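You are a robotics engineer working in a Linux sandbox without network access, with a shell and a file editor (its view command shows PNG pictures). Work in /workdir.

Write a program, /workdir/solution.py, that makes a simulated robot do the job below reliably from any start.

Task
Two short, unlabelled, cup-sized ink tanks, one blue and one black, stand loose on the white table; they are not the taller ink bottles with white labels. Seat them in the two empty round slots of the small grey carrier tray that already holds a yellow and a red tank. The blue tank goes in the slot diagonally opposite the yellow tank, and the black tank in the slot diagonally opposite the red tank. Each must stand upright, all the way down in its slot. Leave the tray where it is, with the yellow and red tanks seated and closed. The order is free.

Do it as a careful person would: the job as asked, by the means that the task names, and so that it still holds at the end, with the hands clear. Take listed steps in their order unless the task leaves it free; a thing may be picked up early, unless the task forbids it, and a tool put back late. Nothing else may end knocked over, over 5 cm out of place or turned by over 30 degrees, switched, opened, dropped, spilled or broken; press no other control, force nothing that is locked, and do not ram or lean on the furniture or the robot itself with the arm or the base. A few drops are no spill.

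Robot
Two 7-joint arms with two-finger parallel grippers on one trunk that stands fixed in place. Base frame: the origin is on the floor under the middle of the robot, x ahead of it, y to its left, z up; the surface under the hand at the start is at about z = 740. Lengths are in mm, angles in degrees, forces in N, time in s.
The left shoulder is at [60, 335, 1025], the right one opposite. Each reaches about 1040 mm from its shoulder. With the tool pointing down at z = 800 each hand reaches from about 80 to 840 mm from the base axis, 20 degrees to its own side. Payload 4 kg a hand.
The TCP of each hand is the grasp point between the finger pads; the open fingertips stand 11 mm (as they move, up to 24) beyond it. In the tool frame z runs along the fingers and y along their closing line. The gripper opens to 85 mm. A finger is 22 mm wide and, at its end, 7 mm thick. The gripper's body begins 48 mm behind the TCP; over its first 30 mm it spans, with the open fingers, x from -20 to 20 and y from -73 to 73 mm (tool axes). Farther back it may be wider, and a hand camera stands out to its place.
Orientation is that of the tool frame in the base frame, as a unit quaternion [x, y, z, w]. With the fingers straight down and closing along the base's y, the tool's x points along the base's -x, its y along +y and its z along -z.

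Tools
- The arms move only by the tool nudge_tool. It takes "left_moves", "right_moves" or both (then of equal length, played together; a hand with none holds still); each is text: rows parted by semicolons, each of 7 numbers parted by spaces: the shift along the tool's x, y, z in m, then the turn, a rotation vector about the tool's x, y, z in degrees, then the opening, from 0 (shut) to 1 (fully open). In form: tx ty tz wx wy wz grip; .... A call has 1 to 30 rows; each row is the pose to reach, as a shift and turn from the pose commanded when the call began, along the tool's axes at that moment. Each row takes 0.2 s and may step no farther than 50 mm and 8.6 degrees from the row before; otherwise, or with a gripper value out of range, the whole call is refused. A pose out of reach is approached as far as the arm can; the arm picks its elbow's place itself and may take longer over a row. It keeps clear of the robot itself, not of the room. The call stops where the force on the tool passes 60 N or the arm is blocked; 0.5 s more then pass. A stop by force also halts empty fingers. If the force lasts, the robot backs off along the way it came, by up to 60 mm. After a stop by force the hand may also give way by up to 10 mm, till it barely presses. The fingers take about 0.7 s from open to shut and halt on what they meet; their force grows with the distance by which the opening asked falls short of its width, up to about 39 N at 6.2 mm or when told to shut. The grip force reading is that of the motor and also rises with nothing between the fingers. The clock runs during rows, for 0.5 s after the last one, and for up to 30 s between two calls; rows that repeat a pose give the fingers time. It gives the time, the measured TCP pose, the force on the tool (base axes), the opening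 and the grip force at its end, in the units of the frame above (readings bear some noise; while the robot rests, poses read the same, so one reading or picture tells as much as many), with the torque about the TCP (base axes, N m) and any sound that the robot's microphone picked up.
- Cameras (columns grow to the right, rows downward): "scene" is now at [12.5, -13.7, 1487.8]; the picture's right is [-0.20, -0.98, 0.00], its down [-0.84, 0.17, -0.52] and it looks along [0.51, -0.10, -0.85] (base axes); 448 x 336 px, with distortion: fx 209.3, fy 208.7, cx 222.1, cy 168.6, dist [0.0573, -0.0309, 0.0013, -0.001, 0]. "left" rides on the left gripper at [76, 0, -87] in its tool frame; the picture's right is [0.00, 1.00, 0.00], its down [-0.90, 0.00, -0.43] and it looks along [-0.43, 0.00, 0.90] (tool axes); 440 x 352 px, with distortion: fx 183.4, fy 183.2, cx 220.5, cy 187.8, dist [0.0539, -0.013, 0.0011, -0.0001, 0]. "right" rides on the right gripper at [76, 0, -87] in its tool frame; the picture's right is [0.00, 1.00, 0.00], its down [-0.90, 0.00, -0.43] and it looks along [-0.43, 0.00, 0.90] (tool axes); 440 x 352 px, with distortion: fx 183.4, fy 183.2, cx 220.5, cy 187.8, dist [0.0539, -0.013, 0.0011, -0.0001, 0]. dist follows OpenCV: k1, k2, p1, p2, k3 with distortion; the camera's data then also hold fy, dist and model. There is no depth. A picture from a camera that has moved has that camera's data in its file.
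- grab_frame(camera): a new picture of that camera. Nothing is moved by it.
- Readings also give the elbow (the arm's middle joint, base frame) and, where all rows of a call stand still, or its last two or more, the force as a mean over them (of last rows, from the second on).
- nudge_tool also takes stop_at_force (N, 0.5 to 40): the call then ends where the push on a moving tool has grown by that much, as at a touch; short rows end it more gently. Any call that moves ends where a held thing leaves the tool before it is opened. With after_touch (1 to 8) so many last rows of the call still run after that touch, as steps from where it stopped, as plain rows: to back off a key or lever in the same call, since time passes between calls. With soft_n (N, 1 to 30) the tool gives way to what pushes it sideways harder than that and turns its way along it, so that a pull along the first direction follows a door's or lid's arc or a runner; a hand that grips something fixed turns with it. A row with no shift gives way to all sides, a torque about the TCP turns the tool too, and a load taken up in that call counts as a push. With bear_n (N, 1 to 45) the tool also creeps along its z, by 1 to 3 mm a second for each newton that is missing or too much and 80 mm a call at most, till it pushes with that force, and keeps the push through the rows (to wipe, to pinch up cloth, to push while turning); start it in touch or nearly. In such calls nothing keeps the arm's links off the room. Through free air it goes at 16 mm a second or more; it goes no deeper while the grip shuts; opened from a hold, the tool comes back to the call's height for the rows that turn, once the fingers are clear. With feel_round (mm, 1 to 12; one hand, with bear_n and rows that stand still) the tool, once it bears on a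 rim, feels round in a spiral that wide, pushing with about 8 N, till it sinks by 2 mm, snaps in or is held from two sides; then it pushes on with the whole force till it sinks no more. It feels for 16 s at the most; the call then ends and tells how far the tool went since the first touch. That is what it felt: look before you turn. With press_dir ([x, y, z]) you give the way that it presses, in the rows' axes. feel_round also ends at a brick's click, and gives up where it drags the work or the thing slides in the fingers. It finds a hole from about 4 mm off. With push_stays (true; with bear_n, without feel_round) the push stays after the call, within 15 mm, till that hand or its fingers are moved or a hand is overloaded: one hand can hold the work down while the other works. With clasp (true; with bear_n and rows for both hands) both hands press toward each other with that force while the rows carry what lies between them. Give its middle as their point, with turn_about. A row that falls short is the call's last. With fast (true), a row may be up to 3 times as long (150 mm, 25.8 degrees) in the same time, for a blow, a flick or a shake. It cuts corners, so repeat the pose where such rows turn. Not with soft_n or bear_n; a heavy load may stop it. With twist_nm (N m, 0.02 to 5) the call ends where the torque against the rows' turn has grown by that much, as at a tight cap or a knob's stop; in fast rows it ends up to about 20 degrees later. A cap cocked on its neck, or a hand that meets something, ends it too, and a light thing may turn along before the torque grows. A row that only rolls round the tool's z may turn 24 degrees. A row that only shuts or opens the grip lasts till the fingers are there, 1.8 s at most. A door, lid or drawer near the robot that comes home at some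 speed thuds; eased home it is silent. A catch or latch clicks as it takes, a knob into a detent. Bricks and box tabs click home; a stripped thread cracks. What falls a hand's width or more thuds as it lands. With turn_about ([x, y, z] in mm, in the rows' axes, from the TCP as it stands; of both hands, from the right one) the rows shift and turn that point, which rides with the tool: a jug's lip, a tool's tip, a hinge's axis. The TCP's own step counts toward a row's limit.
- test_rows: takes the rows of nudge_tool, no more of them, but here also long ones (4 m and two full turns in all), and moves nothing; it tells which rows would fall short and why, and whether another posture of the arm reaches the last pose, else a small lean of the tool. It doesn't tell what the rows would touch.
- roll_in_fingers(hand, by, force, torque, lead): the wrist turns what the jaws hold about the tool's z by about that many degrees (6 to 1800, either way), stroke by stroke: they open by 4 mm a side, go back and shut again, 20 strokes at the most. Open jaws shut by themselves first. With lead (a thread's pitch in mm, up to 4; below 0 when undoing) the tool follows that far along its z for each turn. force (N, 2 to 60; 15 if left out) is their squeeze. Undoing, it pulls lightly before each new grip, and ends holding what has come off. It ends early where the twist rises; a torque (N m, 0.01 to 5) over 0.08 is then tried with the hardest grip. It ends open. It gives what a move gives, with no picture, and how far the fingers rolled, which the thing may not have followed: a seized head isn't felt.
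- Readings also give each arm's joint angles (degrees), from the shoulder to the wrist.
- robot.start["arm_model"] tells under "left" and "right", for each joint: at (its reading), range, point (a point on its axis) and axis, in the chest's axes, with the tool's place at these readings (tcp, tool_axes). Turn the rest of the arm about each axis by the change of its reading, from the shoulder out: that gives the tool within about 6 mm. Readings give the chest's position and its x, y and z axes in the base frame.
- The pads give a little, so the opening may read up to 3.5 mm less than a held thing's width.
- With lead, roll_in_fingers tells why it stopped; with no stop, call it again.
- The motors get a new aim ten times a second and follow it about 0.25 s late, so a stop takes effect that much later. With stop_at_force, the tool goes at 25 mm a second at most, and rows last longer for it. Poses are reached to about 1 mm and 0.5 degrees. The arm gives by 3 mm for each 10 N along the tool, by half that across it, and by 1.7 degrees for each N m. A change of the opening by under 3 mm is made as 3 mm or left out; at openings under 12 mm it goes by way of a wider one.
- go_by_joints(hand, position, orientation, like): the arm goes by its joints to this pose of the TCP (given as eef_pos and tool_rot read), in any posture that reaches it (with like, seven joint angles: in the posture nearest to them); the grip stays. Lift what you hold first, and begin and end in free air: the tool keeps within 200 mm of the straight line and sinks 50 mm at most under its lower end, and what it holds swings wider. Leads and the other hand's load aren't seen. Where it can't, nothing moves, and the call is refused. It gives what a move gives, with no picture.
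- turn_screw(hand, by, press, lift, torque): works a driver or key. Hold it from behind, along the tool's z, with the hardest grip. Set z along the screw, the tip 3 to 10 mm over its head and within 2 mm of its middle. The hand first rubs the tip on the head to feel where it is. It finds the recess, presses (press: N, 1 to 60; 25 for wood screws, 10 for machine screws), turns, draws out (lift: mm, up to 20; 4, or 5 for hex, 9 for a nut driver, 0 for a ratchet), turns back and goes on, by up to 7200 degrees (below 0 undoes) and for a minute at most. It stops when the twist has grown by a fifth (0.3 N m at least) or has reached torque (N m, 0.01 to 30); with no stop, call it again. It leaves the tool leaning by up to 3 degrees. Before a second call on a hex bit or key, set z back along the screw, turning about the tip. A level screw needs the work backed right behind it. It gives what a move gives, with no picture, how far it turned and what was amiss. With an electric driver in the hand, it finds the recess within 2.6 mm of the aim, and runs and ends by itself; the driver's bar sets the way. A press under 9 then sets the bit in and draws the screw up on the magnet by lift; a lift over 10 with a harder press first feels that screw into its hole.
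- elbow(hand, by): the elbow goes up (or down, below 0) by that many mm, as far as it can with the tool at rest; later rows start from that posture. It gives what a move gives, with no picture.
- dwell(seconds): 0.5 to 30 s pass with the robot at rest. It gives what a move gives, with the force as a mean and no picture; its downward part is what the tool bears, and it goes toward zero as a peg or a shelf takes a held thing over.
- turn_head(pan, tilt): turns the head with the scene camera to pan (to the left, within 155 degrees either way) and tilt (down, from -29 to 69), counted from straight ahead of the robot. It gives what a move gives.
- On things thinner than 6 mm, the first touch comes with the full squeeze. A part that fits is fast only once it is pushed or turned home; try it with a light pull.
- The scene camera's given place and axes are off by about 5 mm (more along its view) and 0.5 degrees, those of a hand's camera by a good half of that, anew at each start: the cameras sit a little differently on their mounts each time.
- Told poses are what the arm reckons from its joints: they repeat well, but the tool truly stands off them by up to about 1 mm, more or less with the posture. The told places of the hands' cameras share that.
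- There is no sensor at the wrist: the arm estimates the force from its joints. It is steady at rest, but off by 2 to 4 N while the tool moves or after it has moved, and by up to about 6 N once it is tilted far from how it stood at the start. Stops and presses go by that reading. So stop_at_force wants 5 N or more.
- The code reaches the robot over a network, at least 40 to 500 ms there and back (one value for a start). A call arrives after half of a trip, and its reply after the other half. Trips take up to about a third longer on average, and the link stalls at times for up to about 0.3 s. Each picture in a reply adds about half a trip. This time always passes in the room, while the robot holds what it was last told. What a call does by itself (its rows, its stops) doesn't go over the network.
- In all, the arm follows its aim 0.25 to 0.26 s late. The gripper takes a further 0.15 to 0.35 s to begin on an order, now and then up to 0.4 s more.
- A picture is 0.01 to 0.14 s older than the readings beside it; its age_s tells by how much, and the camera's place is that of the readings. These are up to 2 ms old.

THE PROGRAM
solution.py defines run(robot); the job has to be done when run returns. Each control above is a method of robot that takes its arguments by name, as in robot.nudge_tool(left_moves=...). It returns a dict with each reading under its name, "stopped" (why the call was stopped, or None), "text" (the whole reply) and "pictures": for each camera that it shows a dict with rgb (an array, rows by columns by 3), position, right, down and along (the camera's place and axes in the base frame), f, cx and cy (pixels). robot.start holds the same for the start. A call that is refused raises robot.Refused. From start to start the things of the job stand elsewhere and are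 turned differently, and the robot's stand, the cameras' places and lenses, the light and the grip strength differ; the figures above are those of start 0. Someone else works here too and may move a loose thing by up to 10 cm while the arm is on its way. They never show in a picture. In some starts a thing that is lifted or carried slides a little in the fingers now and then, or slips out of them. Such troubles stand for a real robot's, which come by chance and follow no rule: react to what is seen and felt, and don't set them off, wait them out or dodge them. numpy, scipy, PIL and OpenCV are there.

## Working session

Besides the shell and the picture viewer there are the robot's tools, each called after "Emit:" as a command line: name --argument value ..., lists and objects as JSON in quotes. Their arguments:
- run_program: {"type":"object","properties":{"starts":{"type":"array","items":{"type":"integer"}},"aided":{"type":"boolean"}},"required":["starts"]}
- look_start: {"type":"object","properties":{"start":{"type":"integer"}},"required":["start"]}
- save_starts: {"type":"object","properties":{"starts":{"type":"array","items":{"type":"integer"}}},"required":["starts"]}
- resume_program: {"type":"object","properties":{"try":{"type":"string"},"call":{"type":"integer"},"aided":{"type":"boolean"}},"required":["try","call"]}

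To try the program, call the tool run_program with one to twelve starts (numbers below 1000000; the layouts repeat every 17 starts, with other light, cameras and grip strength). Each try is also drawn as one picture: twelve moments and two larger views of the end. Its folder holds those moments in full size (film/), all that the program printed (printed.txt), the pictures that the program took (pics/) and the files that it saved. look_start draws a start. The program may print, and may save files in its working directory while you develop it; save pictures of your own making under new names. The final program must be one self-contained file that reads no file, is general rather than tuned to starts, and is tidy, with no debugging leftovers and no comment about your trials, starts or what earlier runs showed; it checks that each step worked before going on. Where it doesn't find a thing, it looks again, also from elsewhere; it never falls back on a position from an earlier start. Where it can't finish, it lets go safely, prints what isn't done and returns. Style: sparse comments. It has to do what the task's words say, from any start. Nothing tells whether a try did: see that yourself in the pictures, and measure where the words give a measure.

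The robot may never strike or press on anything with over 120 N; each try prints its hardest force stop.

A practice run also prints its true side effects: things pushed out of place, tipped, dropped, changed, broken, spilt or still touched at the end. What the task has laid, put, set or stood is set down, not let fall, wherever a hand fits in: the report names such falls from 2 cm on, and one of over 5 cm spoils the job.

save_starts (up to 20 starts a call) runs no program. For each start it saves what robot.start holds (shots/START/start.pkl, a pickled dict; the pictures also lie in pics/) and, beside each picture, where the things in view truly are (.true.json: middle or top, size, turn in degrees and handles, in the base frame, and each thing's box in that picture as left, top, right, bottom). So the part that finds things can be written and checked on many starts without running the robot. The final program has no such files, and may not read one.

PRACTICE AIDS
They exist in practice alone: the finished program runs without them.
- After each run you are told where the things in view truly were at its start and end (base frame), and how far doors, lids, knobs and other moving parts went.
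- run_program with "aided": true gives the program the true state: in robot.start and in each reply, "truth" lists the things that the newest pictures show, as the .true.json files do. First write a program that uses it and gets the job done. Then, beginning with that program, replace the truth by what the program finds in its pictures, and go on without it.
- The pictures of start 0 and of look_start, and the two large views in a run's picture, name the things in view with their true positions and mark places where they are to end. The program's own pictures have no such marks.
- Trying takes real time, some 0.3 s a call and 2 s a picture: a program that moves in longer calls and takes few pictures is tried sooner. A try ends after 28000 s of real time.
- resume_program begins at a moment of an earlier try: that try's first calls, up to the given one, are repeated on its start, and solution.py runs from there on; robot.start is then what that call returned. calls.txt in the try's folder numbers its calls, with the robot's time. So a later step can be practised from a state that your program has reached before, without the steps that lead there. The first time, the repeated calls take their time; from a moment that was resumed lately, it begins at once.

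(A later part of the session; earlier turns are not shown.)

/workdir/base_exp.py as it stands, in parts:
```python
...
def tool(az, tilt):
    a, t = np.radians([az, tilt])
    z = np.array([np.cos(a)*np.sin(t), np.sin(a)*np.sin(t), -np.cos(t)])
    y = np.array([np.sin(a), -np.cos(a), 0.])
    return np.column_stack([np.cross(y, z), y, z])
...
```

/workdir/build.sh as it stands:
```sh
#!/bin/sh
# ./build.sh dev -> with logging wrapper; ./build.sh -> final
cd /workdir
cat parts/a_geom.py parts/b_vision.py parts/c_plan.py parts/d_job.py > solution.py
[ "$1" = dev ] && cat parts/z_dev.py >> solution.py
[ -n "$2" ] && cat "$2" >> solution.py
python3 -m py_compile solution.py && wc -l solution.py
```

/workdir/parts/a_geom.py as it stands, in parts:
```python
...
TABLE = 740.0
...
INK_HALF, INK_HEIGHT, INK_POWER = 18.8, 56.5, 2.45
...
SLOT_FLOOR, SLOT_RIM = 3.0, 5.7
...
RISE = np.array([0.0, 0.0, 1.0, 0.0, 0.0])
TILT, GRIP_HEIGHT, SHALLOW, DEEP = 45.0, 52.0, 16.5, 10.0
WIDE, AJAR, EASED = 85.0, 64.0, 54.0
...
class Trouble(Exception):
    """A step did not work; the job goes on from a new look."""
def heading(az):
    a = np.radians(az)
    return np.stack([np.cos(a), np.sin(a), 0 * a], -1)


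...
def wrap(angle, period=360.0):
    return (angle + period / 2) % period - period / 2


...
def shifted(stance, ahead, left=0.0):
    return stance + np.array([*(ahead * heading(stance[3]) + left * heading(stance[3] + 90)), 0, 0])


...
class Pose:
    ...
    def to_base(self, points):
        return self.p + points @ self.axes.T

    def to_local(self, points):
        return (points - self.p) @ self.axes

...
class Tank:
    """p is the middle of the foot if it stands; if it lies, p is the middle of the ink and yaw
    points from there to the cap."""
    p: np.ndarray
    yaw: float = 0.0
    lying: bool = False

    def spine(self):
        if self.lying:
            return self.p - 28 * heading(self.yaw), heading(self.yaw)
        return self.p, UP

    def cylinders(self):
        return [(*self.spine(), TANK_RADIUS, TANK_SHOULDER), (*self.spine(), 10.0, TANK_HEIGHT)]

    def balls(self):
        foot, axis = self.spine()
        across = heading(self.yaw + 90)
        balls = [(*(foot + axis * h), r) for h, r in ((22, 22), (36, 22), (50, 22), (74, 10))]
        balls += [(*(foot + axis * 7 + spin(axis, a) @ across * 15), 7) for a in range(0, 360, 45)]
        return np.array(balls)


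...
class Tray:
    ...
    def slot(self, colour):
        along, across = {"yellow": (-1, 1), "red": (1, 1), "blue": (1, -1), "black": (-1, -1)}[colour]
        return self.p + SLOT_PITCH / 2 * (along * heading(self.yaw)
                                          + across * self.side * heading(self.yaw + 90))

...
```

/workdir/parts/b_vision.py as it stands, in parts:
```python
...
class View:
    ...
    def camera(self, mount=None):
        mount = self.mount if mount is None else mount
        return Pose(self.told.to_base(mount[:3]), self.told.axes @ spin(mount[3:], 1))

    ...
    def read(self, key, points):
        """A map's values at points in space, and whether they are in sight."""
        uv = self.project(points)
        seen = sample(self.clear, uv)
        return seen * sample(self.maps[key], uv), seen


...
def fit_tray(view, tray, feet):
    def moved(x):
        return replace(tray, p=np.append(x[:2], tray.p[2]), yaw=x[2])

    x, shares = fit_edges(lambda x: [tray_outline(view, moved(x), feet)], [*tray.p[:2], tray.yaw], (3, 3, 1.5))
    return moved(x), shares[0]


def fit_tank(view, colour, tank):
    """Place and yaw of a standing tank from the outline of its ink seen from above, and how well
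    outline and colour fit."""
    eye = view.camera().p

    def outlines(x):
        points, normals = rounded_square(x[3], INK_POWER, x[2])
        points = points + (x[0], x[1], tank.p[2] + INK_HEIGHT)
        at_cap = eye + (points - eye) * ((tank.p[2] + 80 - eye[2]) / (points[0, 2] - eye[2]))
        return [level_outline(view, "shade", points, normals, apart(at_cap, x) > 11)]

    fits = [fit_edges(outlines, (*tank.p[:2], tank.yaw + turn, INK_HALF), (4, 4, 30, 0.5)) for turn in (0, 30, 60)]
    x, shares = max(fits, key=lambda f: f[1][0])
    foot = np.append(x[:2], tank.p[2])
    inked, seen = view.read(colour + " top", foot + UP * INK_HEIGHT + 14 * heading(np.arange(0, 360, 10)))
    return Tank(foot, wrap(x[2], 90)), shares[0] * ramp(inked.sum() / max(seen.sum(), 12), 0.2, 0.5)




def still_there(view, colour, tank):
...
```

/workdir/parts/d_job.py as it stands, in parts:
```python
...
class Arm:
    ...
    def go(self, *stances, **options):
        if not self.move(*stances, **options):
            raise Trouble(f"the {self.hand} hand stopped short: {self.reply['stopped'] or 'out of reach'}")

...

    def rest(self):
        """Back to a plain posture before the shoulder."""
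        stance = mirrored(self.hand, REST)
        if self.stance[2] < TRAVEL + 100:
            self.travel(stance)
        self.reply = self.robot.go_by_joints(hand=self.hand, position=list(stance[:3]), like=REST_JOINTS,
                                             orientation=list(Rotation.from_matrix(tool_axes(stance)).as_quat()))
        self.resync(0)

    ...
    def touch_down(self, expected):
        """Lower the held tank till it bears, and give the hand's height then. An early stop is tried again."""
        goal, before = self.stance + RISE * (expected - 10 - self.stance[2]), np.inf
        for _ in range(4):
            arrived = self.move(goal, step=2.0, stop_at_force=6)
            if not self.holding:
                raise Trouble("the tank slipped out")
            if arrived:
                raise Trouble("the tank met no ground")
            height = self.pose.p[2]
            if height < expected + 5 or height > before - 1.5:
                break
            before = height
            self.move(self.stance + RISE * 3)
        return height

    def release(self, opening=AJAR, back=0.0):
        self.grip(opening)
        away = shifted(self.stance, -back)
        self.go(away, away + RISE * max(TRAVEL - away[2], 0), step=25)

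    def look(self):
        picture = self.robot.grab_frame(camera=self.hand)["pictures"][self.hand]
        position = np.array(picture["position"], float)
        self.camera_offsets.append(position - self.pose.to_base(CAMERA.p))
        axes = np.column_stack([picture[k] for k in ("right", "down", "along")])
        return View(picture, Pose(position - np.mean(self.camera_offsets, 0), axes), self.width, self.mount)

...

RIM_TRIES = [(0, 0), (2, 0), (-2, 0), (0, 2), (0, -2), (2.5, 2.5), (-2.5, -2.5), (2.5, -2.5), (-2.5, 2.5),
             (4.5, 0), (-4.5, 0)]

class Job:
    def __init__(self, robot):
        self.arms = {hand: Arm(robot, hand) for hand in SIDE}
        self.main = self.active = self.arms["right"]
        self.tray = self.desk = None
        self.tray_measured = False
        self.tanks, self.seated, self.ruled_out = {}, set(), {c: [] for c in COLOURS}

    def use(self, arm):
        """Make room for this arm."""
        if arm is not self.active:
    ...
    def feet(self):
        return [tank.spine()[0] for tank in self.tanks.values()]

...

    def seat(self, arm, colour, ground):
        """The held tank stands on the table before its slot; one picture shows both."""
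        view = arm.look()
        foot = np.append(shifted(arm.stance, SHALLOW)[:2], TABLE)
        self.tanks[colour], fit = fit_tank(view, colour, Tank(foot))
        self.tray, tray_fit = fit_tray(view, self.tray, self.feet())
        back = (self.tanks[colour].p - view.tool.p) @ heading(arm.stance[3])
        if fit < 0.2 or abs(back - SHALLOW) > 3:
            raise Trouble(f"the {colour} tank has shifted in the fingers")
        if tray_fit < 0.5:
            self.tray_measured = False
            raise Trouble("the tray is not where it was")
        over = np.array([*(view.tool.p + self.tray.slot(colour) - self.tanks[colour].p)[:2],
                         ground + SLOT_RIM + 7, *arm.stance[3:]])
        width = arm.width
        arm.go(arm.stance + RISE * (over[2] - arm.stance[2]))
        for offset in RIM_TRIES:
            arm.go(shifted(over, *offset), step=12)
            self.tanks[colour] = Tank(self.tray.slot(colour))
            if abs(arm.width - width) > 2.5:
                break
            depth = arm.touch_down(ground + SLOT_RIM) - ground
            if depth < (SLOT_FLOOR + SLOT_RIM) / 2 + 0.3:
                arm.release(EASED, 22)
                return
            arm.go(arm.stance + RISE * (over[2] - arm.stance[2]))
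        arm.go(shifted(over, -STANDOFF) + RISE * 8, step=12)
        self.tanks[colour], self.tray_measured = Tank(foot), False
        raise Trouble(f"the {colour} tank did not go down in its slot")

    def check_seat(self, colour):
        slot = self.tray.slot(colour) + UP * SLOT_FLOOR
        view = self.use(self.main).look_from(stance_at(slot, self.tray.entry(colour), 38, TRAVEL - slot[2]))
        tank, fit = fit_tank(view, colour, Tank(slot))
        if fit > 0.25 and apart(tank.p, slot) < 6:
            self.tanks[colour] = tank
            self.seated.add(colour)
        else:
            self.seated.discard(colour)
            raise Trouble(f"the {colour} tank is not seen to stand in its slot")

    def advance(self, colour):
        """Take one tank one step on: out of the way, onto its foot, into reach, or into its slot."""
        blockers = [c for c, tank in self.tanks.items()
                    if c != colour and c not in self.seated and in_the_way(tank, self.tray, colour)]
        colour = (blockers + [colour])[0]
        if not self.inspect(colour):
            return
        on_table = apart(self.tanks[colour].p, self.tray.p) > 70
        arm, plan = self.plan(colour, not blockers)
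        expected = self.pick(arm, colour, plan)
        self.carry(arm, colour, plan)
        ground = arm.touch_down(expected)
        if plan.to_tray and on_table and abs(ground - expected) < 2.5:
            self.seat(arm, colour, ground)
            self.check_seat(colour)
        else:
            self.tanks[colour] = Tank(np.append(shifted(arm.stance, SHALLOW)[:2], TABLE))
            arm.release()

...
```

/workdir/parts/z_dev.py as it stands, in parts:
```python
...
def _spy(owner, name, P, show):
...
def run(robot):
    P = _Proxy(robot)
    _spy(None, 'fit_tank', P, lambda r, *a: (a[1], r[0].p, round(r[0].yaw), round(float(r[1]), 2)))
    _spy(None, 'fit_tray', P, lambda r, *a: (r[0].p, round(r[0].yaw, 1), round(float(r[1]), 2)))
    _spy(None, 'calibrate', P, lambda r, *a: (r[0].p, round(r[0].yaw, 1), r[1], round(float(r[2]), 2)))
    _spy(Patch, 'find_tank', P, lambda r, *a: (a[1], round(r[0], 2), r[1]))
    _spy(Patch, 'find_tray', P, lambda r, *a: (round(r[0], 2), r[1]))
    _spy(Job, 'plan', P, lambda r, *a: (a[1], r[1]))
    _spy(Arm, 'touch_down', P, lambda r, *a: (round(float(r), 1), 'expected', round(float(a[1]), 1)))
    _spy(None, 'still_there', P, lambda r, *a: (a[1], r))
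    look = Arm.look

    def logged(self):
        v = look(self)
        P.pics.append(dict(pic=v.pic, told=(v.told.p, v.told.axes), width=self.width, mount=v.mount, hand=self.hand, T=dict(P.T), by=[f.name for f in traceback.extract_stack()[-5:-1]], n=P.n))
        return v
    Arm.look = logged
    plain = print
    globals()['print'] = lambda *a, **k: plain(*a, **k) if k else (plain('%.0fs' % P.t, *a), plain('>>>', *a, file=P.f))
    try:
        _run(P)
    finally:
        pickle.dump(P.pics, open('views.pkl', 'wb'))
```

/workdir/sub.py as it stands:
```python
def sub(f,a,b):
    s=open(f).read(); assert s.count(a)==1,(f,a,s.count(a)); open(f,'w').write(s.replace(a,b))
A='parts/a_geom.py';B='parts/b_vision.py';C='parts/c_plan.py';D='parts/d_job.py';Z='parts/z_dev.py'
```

```bash
cd /workdir && cat > lg.sh <<'E'
#!/bin/sh
# lg.sh run [from] [to] : compact log of manipulation
grep -vE '^    #[0-9]+ ([0-9.]+ [lr] .*\]  *$|go_by|elbow|test_rows every)|^find_t|^still_there.*True' runs/$1/full.txt | sed -E 's/array//g; s/np.float64//g; s/ +/ /g; s/Tank\(p=//; s/lying=//; s/path=.*end=/end=/; s/ q \[[^]]*\]//; s/stopped in row ([0-9]+) .*force on the tool.*/TOUCH \1/; s/\.0([],)])/\1/g; s/[][(),]//g; s/'"'"'//g' | awk '/ pic /{k=$0; sub(/.* pic [0-9]+/,"",k); if(k==last) next; last=k} {print}' | cut -c1-${W:-150} | sed -n "${2:-1},${3:-400}p"
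E
./lg.sh 011_start13
```

```text
 #6 pic 0 blue 749 89 782 122 0 black 682 -154 782 134 0
calibrate 800.4 1.  740.2 0.2 -0.2 -1.6 0.8 -0.2 0.1 -0.1 1
fit_tank black  683.4 -153.7 740.  -45 0.84
plan black Planhand=right grip= 673.4 -153.7 792.  0.2 45.  end= 626.2 -220.  792.  11.5 45.  to_tray=False
fit_tank black  683.2 -154.  740.  45 0.94
fit_tank black  682.4 -154.  740.  -44 0.86
 #49 105.7 r 22  626.9 -220.3 792.1 F 3.1 0.9 0.3 w 41.7 e  333 -159 1296 TOUCH 20
touch_down 792.1 expected 792.3
 #54 pic 15 blue 749 89 782 122 0 black 635 -219 782 146 0
fit_tank blue 750.3 89.7 740.  32 0.89
plan blue Planhand=right grip=734.  87.1 792.  9.1 45.  end=758.  -99.3 792.  50.2 45.  to_tray=True
fit_tank blue 750.5 89.3 740.  33 0.86
fit_tank blue 749.1 89.2 740.  31 0.77
 #72 151.6 r 22 758.1 -98.8 794.9 F  1.8 2.3 -0.5 w 39.9 e  404 -215 1238 TOUCH 19
touch_down 794.9 expected 792.1
 #77 pic 20 blue 768 -87 782 158 0 black 635 -219 782 146 0
fit_tank blue 769.9 -86.3 740.  -21 0.88
plan blue Planhand=right grip=754.8 -92.9 792.  23.7 45.  end=758.  -99.3 792.  50.2 45.  to_tray=True
fit_tank blue 769.8 -85.8 740.  -23 0.83
fit_tank blue 768.4 -87.  740.  -23 0.83
 #94 189.2 r 22 758.4 -98.9 822.3 F  3.1 2.5 -1.  w 39.9 e  398 -259 1265 TOUCH 5
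 #96 192.7 r 24 758.1 -99. 822.4 F  2.4 0.8 -0.8 w 39.9 e  398 -260 1266 TOUCH 6
touch_down 822.4 expected 792.3
 #101 pic 25 blue 765 -91 782 -177 0 black 635 -219 782 146 0
fit_tank blue 766.6 -90.5 740.  4 0.94
plan blue Planhand=right grip= 755.7 -102.9 792.  48.6 45.  end=758.  -99.3 792.  50.2 45.  to_tray=True
fit_tank blue 766.5 -89.5 740.  2 0.78
fit_tank blue 765.3 -90.7 740.  2 0.83
 #117 231.7 r 22 758.3 -99. 792.4 F  1.9 2.3 -0.8 w 41.1 e  412 -279 1249 TOUCH 20
touch_down 792.4 expected 792.3
 #118 pic 30 blue 769 -86 782 -176 0 black 635 -219 782 146 0
fit_tank blue 769.3 -86.2 740.  1 0.82
fit_tray 800.2 0.8 740.2 0.2 1
 #121 238.8 r 11 812.3 -35. 800.8 F 1.7 1.5 0.1 w 41.1 e  424 -230 1211 TOUCH 8
touch_down 800.8 expected 798.1
 #124 243.8 r 11 812.9 -33.6 800.8 F  0.6 3. -0.9 w 41.1 e  424 -229 1210 TOUCH 6
touch_down 800.8 expected 798.1
 #127 248.9 r 11 810.8 -35.3 800.8 F 2.7 3.3 0.3 w 41.1 e  424 -234 1213 TOUCH 7
touch_down 800.8 expected 798.1
 #130 254.1 r 11 810.3 -34.8 800.9 F 1.1 0.1 0.5 w 41.1 e  423 -231 1214 TOUCH 7
touch_down 800.9 expected 798.1
 #133 259.0 r 11 813.4 -35.3 803.6 F  2.5 3.3 -0.7 w 41.1 e  424 -233 1213 TOUCH 6
 #135 262.6 r 12 813.9 -35.5 803.5 F 1. 3.4 0.2 w 41.1 e  424 -234 1213 TOUCH 7
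touch_down 803.5 expected 798.1
 #138 267.5 r 11 811.6 -31. 803.9 F  1.7 0.6 -0.1 w 41.1 e  424 -232 1212 TOUCH 6
 #140 271.1 r 12 811.7 -30.9 803.2 F  1.5 2.3 -0.2 w 41.1 e  424 -235 1213 TOUCH 7
touch_down 803.2 expected 798.1
 #143 276.1 r 11 812.2 -38.7 803.6 F  1.9 1.7 -0.8 w 41.1 e  424 -237 1214 TOUCH 6
 #145 279.5 r 12 811.8 -37.8 803.5 F 2.2 1. 1.6 w 41.1 e  424 -239 1214 TOUCH 6
touch_down 803.5 expected 798.1
 #148 284.5 r 11 815.4 -34.3 803.7 F 1.9 1.1 0.6 w 41.1 e  425 -237 1211 TOUCH 7
 #150 288.0 r 12 815.4 -34.1 804.  F 2.7 1.9 0.2 w 41.1 e  426 -237 1211 TOUCH 6
touch_down 804 expected 798.1
 #153 293.1 r 11 808.7 -34.4 800.6 F 2.6 0.7 0.5 w 41.1 e  425 -240 1214 TOUCH 7
touch_down 800.6 expected 798.1
 #156 298.1 r 11 814.9 -31.4 803.7 F 2. 1.3 1.  w 41.1 e  426 -237 1211 TOUCH 7
 #158 301.7 r 12 815.4 -31. 803.8 F  0.8 0.5 -0.4 w 41.1 e  426 -238 1211 TOUCH 6
touch_down 803.8 expected 798.1
 #161 306.6 r 11 808.7 -38.2 803.5 F  2.4 2.4 -0.3 w 41.1 e  424 -244 1218 TOUCH 6
 #163 310.3 r 12 809.6 -38.6 803.6 F  0.4 1.1 -0.4 w 41.1 e  425 -247 1217 TOUCH 7
touch_down 803.6 expected 798.1
>>> Trying again: the blue tank did not go down in its slot
 #166 317.6 r 26 756.9 -99.5 797.8 F 1.9 0.8 1.5 w 41.1 e  413 -308 1253 TOUCH 12
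 #168 321.1 r 22 757.2 -99.5 797.6 F 2.2 1.7 0.  w 41.1 e  414 -310 1252 TOUCH 6
touch_down 797.6 expected 772
 #176 pic 31 blue 768 -87 782 -175 0 black 635 -219 782 146 0
calibrate 797.5 1.2 740.5 -0.4 -0.3 -1.7 0.3 -0.2 0.2 -0.1 1
fit_tank blue 769.3 -86.2 740.  4 0.89
plan blue Planhand=right grip=758.5 -98.7 792.  49.1 45.  end=754.  -98.7 792.  49.6 45.  to_tray=True
fit_tank blue 768.9 -85.2 740.  5 0.78
fit_tank blue 767.8 -86.7 740.  4 0.81
 #201 385.2 r 22 754.7 -99. 792.2 F  1.4 1.8 -1.  w 41.1 e  422 -376 1235 TOUCH 20
touch_down 792.2 expected 792.1
 #202 pic 39 blue 765 -86 782 -174 0 black 635 -219 782 146 0
fit_tank blue 765.7 -86.  740.  6 0.82
fit_tray 797.6 1.1 740.5 -0.8 1
 #205 392.6 r 11 808.8 -35. 795.2 F 1.7 2.6 1.  w 41.1 e  436 -289 1210 TOUCH 9
touch_down 795.2 expected 797.9
 #209 pic 40 blue 820 -23 785 -175 0 black 635 -219 782 146 0
fit_tank blue 822.4 -20.6 743.5 6 0.73
fit_tank black  636.3 -218.7 740.  -33 0.86
plan black Planhand=right grip= 620.1 -222.1 792.  12.1 45.  end=702.1 -91.8 792.  44.2 45.  to_tray=True
fit_tank black  636.6 -218.4 740.  -34 0.86
fit_tank black  635.5 -218.9 740.  -35 0.75
 #231 443.3 r 22 702.7 -91.4 792.3 F  0.8 0.3 -0.3 w 41.1 e  391 -287 1281 TOUCH 19
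touch_down 792.3 expected 792
 #232 pic 46 blue 820 -23 785 -175 0 black 714 -81 782 178 0
fit_tank black 714.2 -80.5 740.  -2 0.61
fit_tray 797.6 1.2 740.5 -0.7 1
 #235 450.5 r 11 763.9 -32.2 800.9 F 1.5 1.1 0.  w 41.1 e  407 -257 1251 TOUCH 8
touch_down 800.9 expected 798
 #238 455.2 r 11 764.6 -30.3 802.  F  0.4 2.2 -0.3 w 41.1 e  406 -254 1252 TOUCH 5
touch_down 802 expected 798
 #241 460.3 r 11 762.9 -32.6 800.8 F 1.5 2.2 0.2 w 41.1 e  407 -260 1252 TOUCH 7
touch_down 800.8 expected 798
 #244 465.2 r 11 762.7 -31.4 801.  F 2.3 2.7 0.6 w 41.1 e  407 -257 1252 TOUCH 6
touch_down 801 expected 798
 #247 470.2 r 11 763.7 -33. 800.8 F 0.4 2.1 0.9 w 41.1 e  407 -257 1251 TOUCH 6
touch_down 800.8 expected 798
 #250 475.0 r 11 764.4 -29. 803.6 F 1.2 0.6 0.3 w 41.1 e  406 -255 1252 TOUCH 6
 #252 478.5 r 12 764. -28.6 803.6 F 1.9 1.8 0.4 w 41.1 e  405 -254 1253 TOUCH 6
touch_down 803.6 expected 798
 #255 483.5 r 11 763.9 -34.9 803.8 F 1.6 1.9 0.1 w 41.1 e  405 -257 1254 TOUCH 6
 #257 487.3 r 12 763.1 -34.2 801.1 F 1.4 2.9 0.2 w 41.1 e  408 -261 1251 TOUCH 8
touch_down 801.1 expected 798
 #260 491.9 r 11 767.2 -33.2 803.8 F  1.1 -0.1 -0.1 w 41.1 e  405 -252 1252 TOUCH 5
 #262 495.3 r 12 767.3 -33.3 803.6 F 0.7 0.9 0.1 w 41.1 e  405 -252 1252 TOUCH 5
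touch_down 803.6 expected 798
 #265 500.4 r 11 761.2 -33. 800.9 F  4. 0.2 -1.4 w 41.1 e  406 -258 1253 TOUCH 7
touch_down 800.9 expected 798
 #268 505.5 r 11 766.5 -28. 803.7 F 1.9 0.6 0.2 w 41.1 e  406 -251 1251 TOUCH 6
 #270 509.0 r 12 766.5 -28.4 803.8 F  0.4 2. -1.1 w 41.1 e  407 -253 1251 TOUCH 6
touch_down 803.8 expected 798
 #273 514.0 r 11 761.2 -35.2 803.6 F 1.5 1.9 0.  w 41.1 e  404 -257 1255 TOUCH 6
 #275 517.6 r 12 760.8 -35.2 803.7 F 1.4 0.6 0.3 w 41.1 e  404 -257 1256 TOUCH 7
touch_down 803.7 expected 798
>>> Trying again: the black tank did not go down in its slot
 #278 524.9 r 26 702.5 -90.9 797.7 F 2.7 2.1 0.3 w 41.1 e  389 -293 1284 TOUCH 12
 #280 528.2 r 22 702.4 -91. 797.9 F  2.3 1.5 -0.5 w 41.1 e  389 -294 1285 TOUCH 5
touch_down 797.9 expected 772
 #289 pic 47 blue 820 -21 785 -176 0 black 713 -80 782 179 0
calibrate 798.4 3.4 740.1 -0.6 -0.3 -1.6 0.3 -0.2 0.2 -0.1 1
fit_tank black 714.7 -79.8 740.  -9 0.8
plan black Planhand=right grip=701.4 -89.6 792.  36.4 45.  end=703.1 -89.8 792.  44.4 45.  to_tray=True
fit_tank black 714.6 -79.4 740.  -10 0.75
fit_tank black 713.6 -80.  740.  -2 0.74
>>> Trying again: the black tank slipped or the hand was stopped
 #313 613.0 r 26 701.4 -89.5 822.8 F  1.2 -0.3 0.4 w 39.9 e  365 -265 1308 TOUCH 5
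 #315 616.4 r 26 702.1 -89.5 822.6 F  2. 1.5 -1.2 w 39.9 e  365 -266 1307 TOUCH 6
touch_down 822.6 expected 772
 #324 pic 55 blue 820 -21 785 -176 0 black 714 -82 782 171 0
fit_tank black 715.5 -81.  740.  -9 0.84
plan black Planhand=right grip=702.1 -90.6 792.  35.8 45.  end=703.1 -89.8 792.  44.4 45.  to_tray=True
fit_tank black 714.5 -80.7 740.  -23 0.69
fit_tank black 714.  -81.3 740.  -11 0.58
 #341 675.8 r 23 703.8 -89.7 792.  F 1. 2.3 1.4 w 41.1 e  388 -268 1281 TOUCH 20
touch_down 792 expected 792
 #342 pic 60 blue 820 -21 785 -176 0 black 716 -79 782 179 0
fit_tank black 716.  -78.3 740.  -1 0.75
fit_tray 798.9 3.4 740.1 -1.4 1
 #345 683.3 r 11 763.6 -30.1 795.  F 1.7 1.1 0.7 w 41.1 e  405 -240 1248 TOUCH 10
touch_down 795 expected 797.7
 #349 pic 61 blue 820 -21 785 -176 0 black 775 -19 785 179 0
fit_tank black 777.3 -17.6 743.1 4 0.27
>>> The blue tank is seated.
>>> The black tank is seated.
```

```bash
cd /workdir && ./lg.sh 011_start3 | grep -vE '^ #[0-9]+ [0-9.]+ r 1[12] .*TOUCH' | awk '/^touch_down/{printf "%s; ", $2; p=1; next} {if(p) print ""; p=0; print}' | cut -c1-170; ./lg.sh 011_start10 | grep -vE 'fit_t'
```

```text
 #6 pic 0 blue 599 -82 782 -86 0 black 690 -334 782 -67 0
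calibrate 750.1 0.5 740.5 0.4  0.  -1.2 4.1 -0.2 0.  -0.3 1
fit_tank blue 600.6 -81.4 740.  5 0.83
plan blue Planhand=right grip=590. -94. 792. 50. 45. end= 708.2 -100.1 792.  50.4 45.  to_tray=True
fit_tank blue 600.3 -81.1 740.  5 0.84
fit_tank blue 598.6 -81.9 740.  3 0.89
 #50 101.0 r 22 708.3 -99.7 796.7 F  0. -1.1 -0.6 w 41.3 e  401 -338 1272 TOUCH 17
796.7; 
 #55 pic 15 blue 719 -87 782 -85 0 black 690 -334 782 -67 0
fit_tank blue 720.2 -86.7 740.  4 0.86
plan blue Planhand=right grip=709.4 -99.2 792.  49.2 45.  end= 708.2 -100.1 792.  50.4 45.  to_tray=True
fit_tank blue 720.2 -85.9 740.  4 0.88
fit_tank blue 718.5 -87.2 740.  4 0.84
 #71 139.0 r 23 708. -99.8 791.6 F -0.5 1. 0.4 w 41.3 e  407 -376 1258 TOUCH 20
791.6; 
 #72 pic 20 blue 719 -87 782 -84 0 black 690 -334 782 -67 0
fit_tank blue 718.7 -87.2 740.  -9 0.91
fit_tray 750.3 0.5 740.5 -0.2 1
 #77 148.7 r 13 762.8 -34.8 805.3 F  0.2 0.2 -0.2 w 41.3 e  415 -282 1245 TOUCH 7
805.3; 
 #82 156.5 r 13 763.2 -32.5 805.1 F -1. -0.3 1.6 w 41.3 e  415 -280 1245 TOUCH 7
805.1; 
 #87 164.2 r 13 761.1 -36.1 805.1 F -0.5 -0.2 0.1 w 41.3 e  414 -280 1247 TOUCH 7
805.1; 
 #92 171.9 r 13 760.7 -33.2 805.  F -0.1 1. 1.7 w 41.3 e  414 -278 1247 TOUCH 7
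805; 
 #97 180.1 r 13 764.4 -35.6 805.3 F 0.6 0.4 1.  w 41.3 e  414 -276 1245 TOUCH 7
805.3; 
 #102 187.6 r 13 762. -30.8 805.3 F -0.5 -0.3 1.3 w 41.3 e  412 -270 1247 TOUCH 6
805.3; 
 #107 195.2 r 13 762.2 -38. 805.5 F  0.7 1.1 -0.1 w 41.3 e  413 -277 1247 TOUCH 7
805.5; 
 #112 203.1 r 13 766.4 -34.7 805.4 F  0.9 -1.5 0.1 w 41.3 e  413 -269 1245 TOUCH 7
805.4; 
 #117 210.6 r 13 758.5 -33.9 805.7 F  0.7 -0.8 0.9 w 41.3 e  411 -272 1250 TOUCH 6
805.7; 
 #122 218.4 r 13 765.7 -31.7 805.2 F -0.2 -1.5 2.2 w 41.3 e  413 -269 1245 TOUCH 6
805.2; 
 #127 226.3 r 13 760. -38. 805.2 F  1.3 -1. 0.3 w 41.3 e  411 -273 1250 TOUCH 7
805.2; 
>>> Trying again: the blue tank did not go down in its slot
 #130 232.8 r 26 708.1 -99.5 802.  F -1.6 1.1 -1.  w 41.3 e  398 -335 1275 TOUCH 10
 #132 236.1 r 24  708.2 -100. 801.9 F -1.2 1.2 -0.1 w 41.3 e  398 -336 1275 TOUCH 6
801.9; 
 #141 pic 21 blue 708 -97 782 -87 0 black 690 -334 782 -67 0
calibrate 749.9 0.9 740.6 0.4  0.4 -1.3 3.9 -0.2 -0.2 -0.2 1
fit_tank blue 708.7 -96.2 740.  1 0.98
plan blue Planhand=right grip= 697.3 -108.1 792.  46.1 45.  end=708.  -99.7 792.  50.4 45.  to_tray=True
fit_tank blue 709.2 -95.1 740.  3 0.91
fit_tank blue 707.8 -96.3 740.  2 0.84
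 #166 313.3 r 22 708. -99.7 792.3 F -0.8 -0.3 0.4 w 41.3 e  407 -377 1258 TOUCH 20
792.3; 
 #167 pic 29 blue 719 -88 782 -83 0 black 690 -334 782 -67 0
fit_tank blue 718.3 -87.3 740.  8 0.89
fit_tray 749.7 0.8 740.6 -0.2 1
 #172 322.7 r 13 762.6 -33.6 808.8 F -0.9 0.8 -1.3 w 41.0 e  414 -284 1247 TOUCH 6
808.8; 
 #177 330.3 r 14 763.3 -32.8 808.8 F -0.6 -1.7 -0.3 w 41.0 e  415 -286 1247 TOUCH 6
808.8; 
 #182 338.1 r 15 761.1 -36.1 808.9 F -1.6 -0.3 0.5 w 41.0 e  415 -293 1248 TOUCH 7
808.9; 
 #187 345.7 r 14 762.9 -33.2 808.4 F -0.3 -0.6 0.9 w 41.0 e  417 -296 1245 TOUCH 7
808.4; 
 #192 353.2 r 14 763.5 -33.7 808.4 F -0.9 -0.3 -0.2 w 41.0 e  416 -293 1245 TOUCH 6
808.4; 
 #197 360.9 r 14 762.2 -31.6 808.7 F  0.7 -1.5 -2.1 w 41.0 e  416 -291 1246 TOUCH 7
808.7; 
>>> Trying again: the right hand stopped short: out of reach
 #200 365.2 r 26 761.1 -34.9 808.9 F  0.5 -1.5 -1.5 w 41.0 e  416 -298 1246 TOUCH 5
 #202 368.6 r 26 761.6 -35.3 808.7 F  0.6 -1.4 -1.8 w 41.0 e  417 -298 1246 TOUCH 7
808.7; 
 #210 pic 30 blue 770 -26 787 -83 8 black 690 -334 782 -67 0
fit_tank blue 774.6 -22.8 740.  8 0.8
plan blue Planhand=right grip=763.1 -34.6 792.  45.7 45.  end=706.5 -99.3 792.  49.8 45.  to_tray=True
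fit_tank blue 773.7 -21.7 740.  10 0.81
fit_tank blue 772.7 -21.  740.  11 0.52
 #229 421.2 r 23 707. -98.8 788.6 F -0.4 0.6 0.3 w 42.5 e  401 -311 1271 TOUCH 21
788.6; 
 #234 pic 35 blue 711 -94 782 -79 0 black 690 -334 782 -67 0
fit_tank blue 711.5 -93.9 740.  8 0.98
plan blue Planhand=right grip= 701.6 -107.1 792.  53.1 45.  end=706.5 -99.3 792.  49.8 45.  to_tray=True
fit_tank blue 711.2 -92.9 740.  10 0.88
fit_tank blue 710.1 -94.3 740.  11 0.81
 #250 457.8 r 22 706.7 -99.3 792.2 F  0.7 -0.9 0.5 w 41.3 e  401 -327 1272 TOUCH 20
792.2; 
 #251 pic 40 blue 718 -87 782 -83 0 black 690 -334 782 -67 0
fit_tank blue 717.7 -86.  740.  15 0.85
fit_tray 749.9 1.  740.6 -0.4 1
795; 
 #258 pic 41 blue 773 -22 785 -82 0 black 690 -334 782 -67 0
fit_tank blue 774.8 -19.9 743.6 12 0.73
fit_tank black  690.7 -334.  740.  26 0.88
plan black Planhand=right grip= 674.5 -330.6 792.  -11.9 45.  end=654.9 -92.6 792.  44.6 45.  to_tray=True
fit_tank black  690.5 -334.  740.  26 0.81
fit_tank black  690.2 -333.7 740.  23 0.8
>>> Trying again: the black tank slipped or the hand was stopped
 #280 507.8 r 26 655.8 -92.8 822.5 F  0.4 -0.3 1.4 w 39.8 e  335 -164 1297 TOUCH 5
 #282 511.1 r 26 655.6 -92.7 822.1 F 0.3 0.4 1.6 w 39.8 e  337 -165 1295 TOUCH 6
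822.1; 
 #290 pic 47 blue 773 -22 785 -82 0 black 667 -81 782 -15 0
fit_tank black 666.8 -80.4 740.  -23 0.73
plan black Planhand=right grip=651.4 -86.5 792.  21.6 45.  end=654.9 -92.6 792.  44.6 45.  to_tray=True
fit_tank black 667.1 -80.2 740.  -22 0.69
fit_tank black 666.3 -80.6 740.  -14 0.64
 #306 557.4 r 23 654.8 -91.8 791.4 F -0.5 -1.4 0.1 w 41.7 e  379 -294 1297 TOUCH 20
791.4; 
 #307 pic 52 blue 773 -22 785 -82 0 black 668 -79 782 5 0
fit_tank black 667.3 -79.3 740.  6 0.64
fit_tray 749.6 0.4 740.6 0.1 1
797.7; 798.2; 797.6; 798.2; 800.4; 800.6; 800.5; 800.9; 800.4; 800.8; 800.1; 
>>> Trying again: the black tank did not go down in its slot
 #343 618.6 r 26 654.3 -94.3 794.9 F 1.4 0.4 0.7 w 41.3 e  379 -306 1298 TOUCH 13
 #345 621.8 r 20 654.3 -94.8 794.9 F -0.1 0. -0.1 w 41.3 e  380 -307 1298 TOUCH 6
794.9; 
 #355 pic 53 blue 773 -22 785 -83 0 black 667 -82 782 0 0
calibrate 749.8 1.1 740.7 0.2  0.2 -1.2 4.1 -0.2 -0.1 -0.2 1
fit_tank black 667.3 -81.5 740.  -22 0.78
plan black Planhand=right grip=652.1 -88.  792.  23.2 45.  end=655.9 -93.6 792.  45.2 45.  to_tray=True
fit_tank black 667.2 -81.5 740.  -23 0.72
fit_tank black 666.6 -81.9 740.  3 0.86
>>> Trying again: the black tank slipped or the hand was stopped
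 #377 682.4 r 26 652.4 -88.2 822.4 F -0.1 0.5 -0.4 w 37.4 e  355 -280 1321 TOUCH 5
 #379 685.7 r 26 652.9 -87.5 822.4 F  0.6 -0.1 -0.7 w 37.4 e  355 -279 1321 TOUCH 6
822.4; 
 #387 pic 61 blue 773 -22 785 -83 0 black 656 -86 782 29 0
fit_tank black 656.4 -86.2 740.  28 0.88
plan black Planhand=right grip=640.6 -81.3 792.  -17.1 45.  end=655.9 -93.6 792.  45.2 45.  to_tray=True
fit_tank black 655.9 -86.2 740.  31 0.8
fit_tank black 655.6 -85.7 740.  29 0.84
 #406 737.4 r 23 656.2 -92.9 822.3 F  0. -0.6 -2.  w 40.6 e  385 -421 1276 TOUCH 5
 #408 740.8 r 24 656.8 -93. 822.3 F -0.9 1.4 -1.3 w 40.6 e  387 -428 1271 TOUCH 6
822.3; 
 #414 pic 66 blue 773 -22 785 -83 0 black 661 -88 782 85 0
fit_tank black 661.9 -87.9 740.  -6 0.83
plan black Planhand=right grip=649.  -98.3 792.  39.  45.  end=655.9 -93.6 792.  45.2 45.  to_tray=True
fit_tank black 661.9 -87.6 740.  -42 0.73
fit_tank black 661.1 -87.8 740.  -6 0.61
 #431 778.9 r 22 656.3 -93.3 792.2 F -0.8 0.4 1.7 w 41.3 e  406 -448 1234 TOUCH 19
792.2; 
 #432 pic 71 blue 773 -22 785 -83 0 black 668 -82 782 91 0
fit_tank black 667.5 -81.7 740.  1 0.79
fit_tray 750.  0.7 740.7 0 1
794.9; 
 #440 pic 72 blue 773 -22 785 -83 0 black 728 -22 785 91 0
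fit_tank black 729.4 -20.8 743.7 0 0.33
>>> The blue tank is seated.
>>> The black tank is seated.
 #6 pic 0 blue 734 219 782 68 0 black 775 -270 782 81 0
calibrate 850.9 0.9 740.1 0.2 -0.1 0.1 1.3 -0.1 -0.1 0.1 1
plan blue Planhand=right grip=723.8 208.8 792.  44.9 45.  end=808.6 -99.6 792.  50.2 45.  to_tray=True
 #53 118.8 r 23 809.4 -99.5 796.  F  0.6 1.8 -1.5 w 40.0 e  438 -362 1207 TOUCH 19
touch_down 796 expected 792.1
 #58 pic 15 blue 818 -87 782 67 0 black 775 -270 782 81 0
plan blue Planhand=right grip=805.1 -93.5 792.  24.4 45.  end=808.6 -99.6 792.  50.2 45.  to_tray=True
 #74 159.7 r 22 809.1 -99.7 792.  F -1. 1. -1.8 w 41.2 e  440 -376 1199 TOUCH 20
touch_down 792 expected 792.1
 #75 pic 20 blue 819 -87 782 93 1 black 775 -270 782 81 0
 #78 167.8 r 11 862.6 -35. 795.3 F -2.1 0.8 -2.2 w 41.2 e  459 -299 1155 TOUCH 10
touch_down 795.3 expected 797.7
 #82 pic 21 blue 873 -22 785 93 0 black 775 -270 782 81 0
plan black Planhand=right grip= 764.  -259.5 792.  -40.1 45.  end=756.5 -93.3 792.  44.7 45.  to_tray=True
>>> Trying again: the black tank slipped or the hand was stopped
 #102 215.3 r 26  758.2 -157.6 821.6 F -2.1 0.7 2.  w 37.7 e  322 -103 1263 TOUCH 6
 #104 219.0 r 26  757.9 -157.3 821.6 F -2.2 0.7 0.7 w 37.7 e  324 -108 1265 TOUCH 6
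touch_down 821.6 expected 772
 #112 pic 27 blue 873 -22 785 93 0 black 776 -161 782 90 0
plan black Planhand=right grip= 761.5 -163.1 792.  9.9 45.  end=756.5 -93.3 792.  44.7 45.  to_tray=True
 #128 274.3 r 22 757.1 -92.7 792.2 F -0.7 1.5 -1.1 w 39.6 e  411 -299 1255 TOUCH 20
touch_down 792.2 expected 792.6
 #129 pic 32 blue 873 -22 785 93 0 black 768 -82 782 125 0
 #132 282.1 r 11 816.5 -33.7 796.8 F -2. 0.9 -1.2 w 38.8 e  423 -235 1215 TOUCH 9
touch_down 796.8 expected 797.9
 #136 pic 33 blue 873 -22 785 94 0 black 828 -22 785 130 0
>>> The blue tank is seated.
>>> The black tank is seated.
```

```bash
cd /workdir
python3 - <<'E'
from sub import *
sub(A,'''    lying: bool = False
''','''    lying: bool = False
    half: float = INK_HALF
''')
sub(A,'''    points from there to the cap."""''','''    points from there to the cap. half is half the width that its ink seems to have."""''')
sub(B,"def fit_tank(view, colour, tank):","def fit_tank(view, colour, tank, half_spread=0.5):")
sub(B,"(*tank.p[:2], tank.yaw + turn, INK_HALF), (4, 4, 30, 0.5)) for turn in (0, 30, 60)]","(*tank.p[:2], tank.yaw + turn, tank.half), (4, 4, 30, half_spread))\n            for turn in (0, 30, 60)]")
sub(B,"return Tank(foot, wrap(x[2], 90)), shares","return Tank(foot, wrap(x[2], 90), half=x[3]), shares")
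s=open(D).read()
i=s.index("    def seat(self"); j=s.index("    def check_seat")
s=s[:i]+'''    def slide(self, arm, colour, held):
        """How far the tank has slid down since held was seen: its ink then looks smaller."""
        view = arm.look()
        self.tanks[colour] = expected = replace(held, p=view.tool.to_base(held.p))
        seen, fit = fit_tank(view, colour, expected, 2.0)
        slide = (view.camera().p[2] - seen.p[2] - INK_HEIGHT) * (held.half / seen.half - 1)
        if fit < 0.2 or slide > MOST_SLIDE or not arm.holding:
            raise Trouble(f"the {colour} tank slipped")
        return max(slide, 0)

    def approach(self, arm, colour, ground):
        """Bring the tank from the table before its slot to over it. One picture shows both."""
        view = arm.look()
        tank, fit = fit_tank(view, colour, Tank(np.append(shifted(arm.stance, SHALLOW)[:2], TABLE)), 2.0)
        self.tanks[colour] = tank
        self.tray, tray_fit = fit_tray(view, self.tray, self.feet())
        if fit < 0.2 or abs((tank.p - view.tool.p) @ heading(arm.stance[3]) - SHALLOW) > 3:
            raise Trouble(f"the {colour} tank has shifted in the fingers")
        if tray_fit < 0.5:
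            self.tray_measured = False
            raise Trouble("the tray is not where it was")
        held, slide = replace(tank, p=view.tool.to_local(tank.p)), 0.0
        over = np.array([*(view.tool.p + self.tray.slot(colour) - tank.p)[:2], ground, *arm.stance[3:]])
        for short in (56, 28, 0):
            arm.lift_to(ground + slide + SLOT_RIM + 10)
            arm.go(shifted(over, -short) + RISE * (arm.stance[2] - ground), step=12)
            slide = self.slide(arm, colour, held)
        return over, slide

    def seat(self, arm, colour, ground):
        """The slot's floor is felt as lying lower than its rim. The rim's height is known from the
        table, or felt anew if the tank has slid."""
        over, slide = self.approach(arm, colour, ground)
        rim, height = ground + SLOT_RIM + 0.3, ground + slide + SLOT_FLOOR
        for offset in RIM_TRIES:
            arm.lift_to(height + 9)
            arm.go(shifted(over, *offset) + RISE * (arm.stance[2] - ground))
            height = arm.touch_down(rim - SLOT_RIM + SLOT_FLOOR)
            if height < rim - 1.7:
                arm.release(EASED, 22)
                return
            rim = max(rim, height)
        self.tray_measured = False
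        raise Trouble(f"the {colour} tank did not go down in its slot")

'''+s[j:]
i=s.index("RIM_TRIES = "); j=s.index("\n\nclass Job")
s=s[:i]+'''# Offsets from the slot's middle (ahead, left) to feel at; the second is surely on the rim.
RIM_TRIES = [(0, 0), (-6, 0), (0, 0), (2, 0), (-2, 0), (0, 2), (0, -2), (0, 0)]
MOST_SLIDE = 16.0
'''+s[j:]
open(D,'w').write(s)
sub(D,"if height < expected + 5 or","if height < expected + 1.5 or")
sub(D,'''    def rest(self):''','''    def lift_to(self, height):
        if height > self.stance[2] + 1:
            self.go(self.stance + RISE * (height - self.stance[2]), step=20)

    def rest(self):''')
sub(D,"abs(ground - expected) < 2.5","-2.5 < ground - expected < 8")
sub(Z,"    _spy(None, 'still_there'","    _spy(Job, 'slide', P, lambda r, *a: round(float(r), 1))\n    _spy(None, 'still_there'")
sub(Z,"round(r[0].yaw), round(float(r[1]), 2)))","round(r[0].yaw), round(float(r[0].half), 2), round(float(r[1]), 2)))")
E
./build.sh dev
```

```text
1129 solution.py
```

Emit:
run_program --starts '[13,3,11,6,7]' --aided true

```text
start 13: the program ran to its end; ended at 389 s after 197 calls; force stops 0; side effects: none; picture: runs/012_start13/film.png
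truly, at the start (base frame, mm): sealed cyan ink tank middle [749.0, 89.0, 782.0], turned 122.0 degrees; cyan tank seat top [822.0, -22.0, 743.0], turned -90.0 degrees; sealed black ink tank middle [682.0, -154.0, 782.0], turned 134.0 degrees; black tank seat top [777.0, -22.0, 743.0], turned -90.0 degrees; yellow tank stopper middle [777.0, 22.0, 825.0], turned -90.0 degrees; yellow ink tank middle [777.0, 22.0, 782.0], turned -90.0 degrees; air filter middle [811.0, 12.0, 830.0], turned -90.0 degrees; magenta tank stopper middle [823.0, 22.0, 825.0], turned -90.0 degrees; ink tube middle [866.0, 136.0, 799.0]; magenta ink tank middle [823.0, 22.0, 782.0], turned -90.0 degrees; ink tank holder middle [800.0, 0.0, 746.0], turned -90.0 degrees; funnel middle [825.0, -265.0, 769.0], turned -70.0 degrees
truly, at the end (base frame, mm): sealed cyan ink tank middle [823.0, -22.0, 785.0], turned 168.0 degrees; cyan tank seat top [822.0, -22.0, 743.0], turned -90.0 degrees; sealed black ink tank middle [778.0, -22.0, 785.0], turned -173.0 degrees; black tank seat top [777.0, -22.0, 743.0], turned -90.0 degrees; spray bottle trigger middle [805.0, 636.0, 965.0], turned to -0.0 degrees (shut 0.0, open 20.0)
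truly, parts that move: spray bottle trigger turns from 0 (shut) to 20 (open) degrees: -0 at the start, -0 to -0 on the way, -0 at the end; control panel turns from 0 (shut) to 72 (open) degrees: 57 at the start, 57 to 57 on the way, 57 at the end; computer power button slides from 0 (shut) to 2 (open) mm: -0 at the start, -0 to -0 on the way, -0 at the end; mouse button slides from 0 (shut) to 1 (open) mm: -0 at the start, -0 to -0 on the way, -0 at the end; output tray slides from 0 (shut) to 160 (open) mm: 160 at the start, 160 to 160 on the way, 160 at the end; start key slides from 0 (shut) to 1 (open) mm: -0 at the start, -0 to -0 on the way, -0 at the end; feed key slides from 0 (shut) to 1 (open) mm: -0 at the start, -0 to -0 on the way, -0 at the end; ink key slides from 0 (shut) to 1 (open) mm: -0 at the start, -0 to -0 on the way, -0 at the end
93s Trying again: the black tank slipped, or the hand was stopped
247s Trying again: the black tank slipped, or the hand was stopped
306s Trying again: the black tank slipped, or the hand was stopped
388s The blue tank is seated.
388s The black tank is seated.

start 3: the program ran to its end; ended at 199 s after 113 calls; force stops 0; side effects: none; picture: runs/012_start3/film.png
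truly, at the start (base frame, mm): sealed cyan ink tank middle [599.0, -82.0, 782.0], turned -86.0 degrees; cyan tank seat top [773.0, -22.0, 743.0], turned -90.0 degrees; sealed black ink tank middle [690.0, -334.0, 782.0], turned -67.0 degrees; black tank seat top [728.0, -22.0, 743.0], turned -90.0 degrees; yellow tank stopper middle [727.0, 22.0, 825.0], turned -90.0 degrees; air filter middle [739.0, 12.0, 830.0], turned -90.0 degrees; air filter middle [761.0, 12.0, 830.0], turned -90.0 degrees; yellow ink tank middle [727.0, 22.0, 782.0], turned -90.0 degrees; magenta tank stopper middle [773.0, 22.0, 825.0], turned -90.0 degrees; ink tube middle [776.0, 148.0, 821.0]; magenta ink tank middle [773.0, 22.0, 782.0], turned -90.0 degrees; funnel middle [775.0, -265.0, 769.0], turned -70.0 degrees; ink tank holder middle [750.0, 0.0, 746.0], turned -90.0 degrees
truly, at the end (base frame, mm): sealed cyan ink tank middle [773.0, -22.0, 785.0], turned -86.0 degrees; cyan tank seat top [773.0, -22.0, 743.0], turned -90.0 degrees; sealed black ink tank middle [728.0, -23.0, 785.0], turned -2.0 degrees; black tank seat top [728.0, -22.0, 743.0], turned -90.0 degrees; spray bottle trigger middle [755.0, 637.0, 965.0], turned to -0.0 degrees (shut 0.0, open 20.0); spray bottle middle [755.0, 600.0, 875.0], turned -90.0 degrees; waste ink beaker middle [770.0, -465.0, 778.0], turned -90.0 degrees; index card middle [650.0, 700.0, 740.0], turned -5.0 degrees
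truly, parts that move: spray bottle trigger turns from 0 (shut) to 20 (open) degrees: -0 at the start, -0 to -0 on the way, -0 at the end; control panel turns from 0 (shut) to 72 (open) degrees: 57 at the start, 57 to 57 on the way, 57 at the end; output tray slides from 0 (shut) to 160 (open) mm: 160 at the start, 160 to 160 on the way, 160 at the end; computer power button slides from 0 (shut) to 2 (open) mm: -0 at the start, -0 to -0 on the way, -0 at the end; mouse button slides from 0 (shut) to 1 (open) mm: -0 at the start, -0 to -0 on the way, -0 at the end
196s The blue tank is seated.
196s The black tank is seated.

start 11: the program ran to its end; ended at 260 s after 148 calls; force stops 0; side effects: none; picture: runs/012_start11/film.png
truly, at the start (base frame, mm): sealed cyan ink tank middle [623.0, 115.0, 782.0], turned 17.0 degrees; cyan tank seat top [873.0, -72.0, 743.0], turned -90.0 degrees; sealed black ink tank middle [630.0, -277.0, 782.0], turned -90.0 degrees; black tank seat top [828.0, -72.0, 743.0], turned -90.0 degrees; yellow tank stopper middle [827.0, -28.0, 825.0], turned -90.0 degrees; air filter middle [839.0, -38.0, 830.0], turned -90.0 degrees; ink tube middle [876.0, 98.0, 821.0]; yellow ink tank middle [827.0, -28.0, 782.0], turned -90.0 degrees; air filter middle [861.0, -38.0, 830.0], turned -90.0 degrees; magenta tank stopper middle [873.0, -28.0, 825.0], turned -90.0 degrees; magenta ink tank middle [873.0, -28.0, 782.0], turned -90.0 degrees; ink tank holder middle [850.0, -50.0, 746.0], turned -90.0 degrees
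truly, at the end (base frame, mm): sealed cyan ink tank middle [873.0, -72.0, 785.0], turned 6.0 degrees; cyan tank seat top [873.0, -72.0, 743.0], turned -90.0 degrees; sealed black ink tank middle [828.0, -72.0, 785.0], turned -64.0 degrees; black tank seat top [828.0, -72.0, 743.0], turned -90.0 degrees
truly, parts that move: spray bottle trigger turns from 0 (shut) to 20 (open) degrees: -0 at the start, -0 to -0 on the way, -0 at the end; mouse button slides from 0 (shut) to 1 (open) mm: -0 at the start, -0 to -0 on the way, -0 at the end; computer power button slides from 0 (shut) to 2 (open) mm: -0 at the start, -0 to -0 on the way, -0 at the end; control panel turns from 0 (shut) to 72 (open) degrees: 57 at the start, 57 to 57 on the way, 57 at the end; output tray slides from 0 (shut) to 160 (open) mm: 160 at the start, 160 to 160 on the way, 160 at the end
258s The blue tank is seated.
258s The black tank is seated.

start 6: the program ran to its end; ended at 306 s after 157 calls; force stops 0; side effects: none; picture: runs/012_start6/film.png
truly, at the start (base frame, mm): sealed cyan ink tank middle [682.0, 395.0, 782.0], turned 177.0 degrees; cyan tank seat top [873.0, 28.0, 743.0], turned -90.0 degrees; sealed black ink tank middle [757.0, -26.0, 782.0], turned -139.0 degrees; black tank seat top [828.0, 28.0, 743.0], turned -90.0 degrees
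truly, at the end (base frame, mm): sealed cyan ink tank middle [874.0, 29.0, 785.0], turned 104.0 degrees; sealed black ink tank middle [829.0, 28.0, 785.0], turned -96.0 degrees; black tank seat top [829.0, 28.0, 743.0], turned -90.0 degrees
truly, parts that move: mouse button slides from 0 (shut) to 1 (open) mm: -0 at the start, -0 to -0 on the way, -0 at the end; control panel turns from 0 (shut) to 72 (open) degrees: 57 at the start, 57 to 57 on the way, 57 at the end; computer power button slides from 0 (shut) to 2 (open) mm: -0 at the start, -0 to -0 on the way, -0 at the end; output tray slides from 0 (shut) to 160 (open) mm: 160 at the start, 160 to 160 on the way, 160 at the end; scan key slides from 0 (shut) to 1 (open) mm: -0 at the start, -0 to -0 on the way, -0 at the end; start key slides from 0 (shut) to 1 (open) mm: -0 at the start, -0 to -0 on the way, -0 at the end; stop key slides from 0 (shut) to 1 (open) mm: -0 at the start, -0 to -0 on the way, -0 at the end; feed key slides from 0 (shut) to 1 (open) mm: -0 at the start, -0 to -0 on the way, -0 at the end
304s The blue tank is seated.
304s The black tank is seated.

start 7: the program ran to its end; ended at 177 s after 103 calls; force stops 0; side effects: none; picture: runs/012_start7/film.png
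truly, at the start (base frame, mm): sealed cyan ink tank middle [667.0, 258.0, 782.0], turned -1.0 degrees; cyan tank seat top [823.0, 28.0, 743.0], turned -90.0 degrees; sealed black ink tank middle [538.0, -141.0, 782.0], turned 31.0 degrees; black tank seat top [778.0, 28.0, 743.0], turned -90.0 degrees
truly, at the end (base frame, mm): sealed cyan ink tank middle [823.0, 28.0, 785.0], turned 6.0 degrees; sealed black ink tank middle [778.0, 28.0, 785.0], turned 82.0 degrees; black tank seat top [778.0, 28.0, 743.0], turned -90.0 degrees
truly, parts that move: control panel turns from 0 (shut) to 72 (open) degrees: 57 at the start, 57 to 57 on the way, 57 at the end; computer power button slides from 0 (shut) to 2 (open) mm: -0 at the start, -0 to -0 on the way, -0 at the end; mouse button slides from 0 (shut) to 1 (open) mm: -0 at the start, -0 to -0 on the way, -0 at the end; output tray slides from 0 (shut) to 160 (open) mm: 160 at the start, 160 to 160 on the way, 160 at the end; start key slides from 0 (shut) to 1 (open) mm: -0 at the start, -0 to -0 on the way, -0 at the end; stop key slides from 0 (shut) to 1 (open) mm: -0 at the start, -0 to -0 on the way, -0 at the end; ink key slides from 0 (shut) to 1 (open) mm: -0 at the start, -0 to -0 on the way, -0 at the end; feed key slides from 0 (shut) to 1 (open) mm: -0 at the start, -0 to -0 on the way, -0 at the end
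166s The blue tank is seated.
166s The black tank is seated.
```

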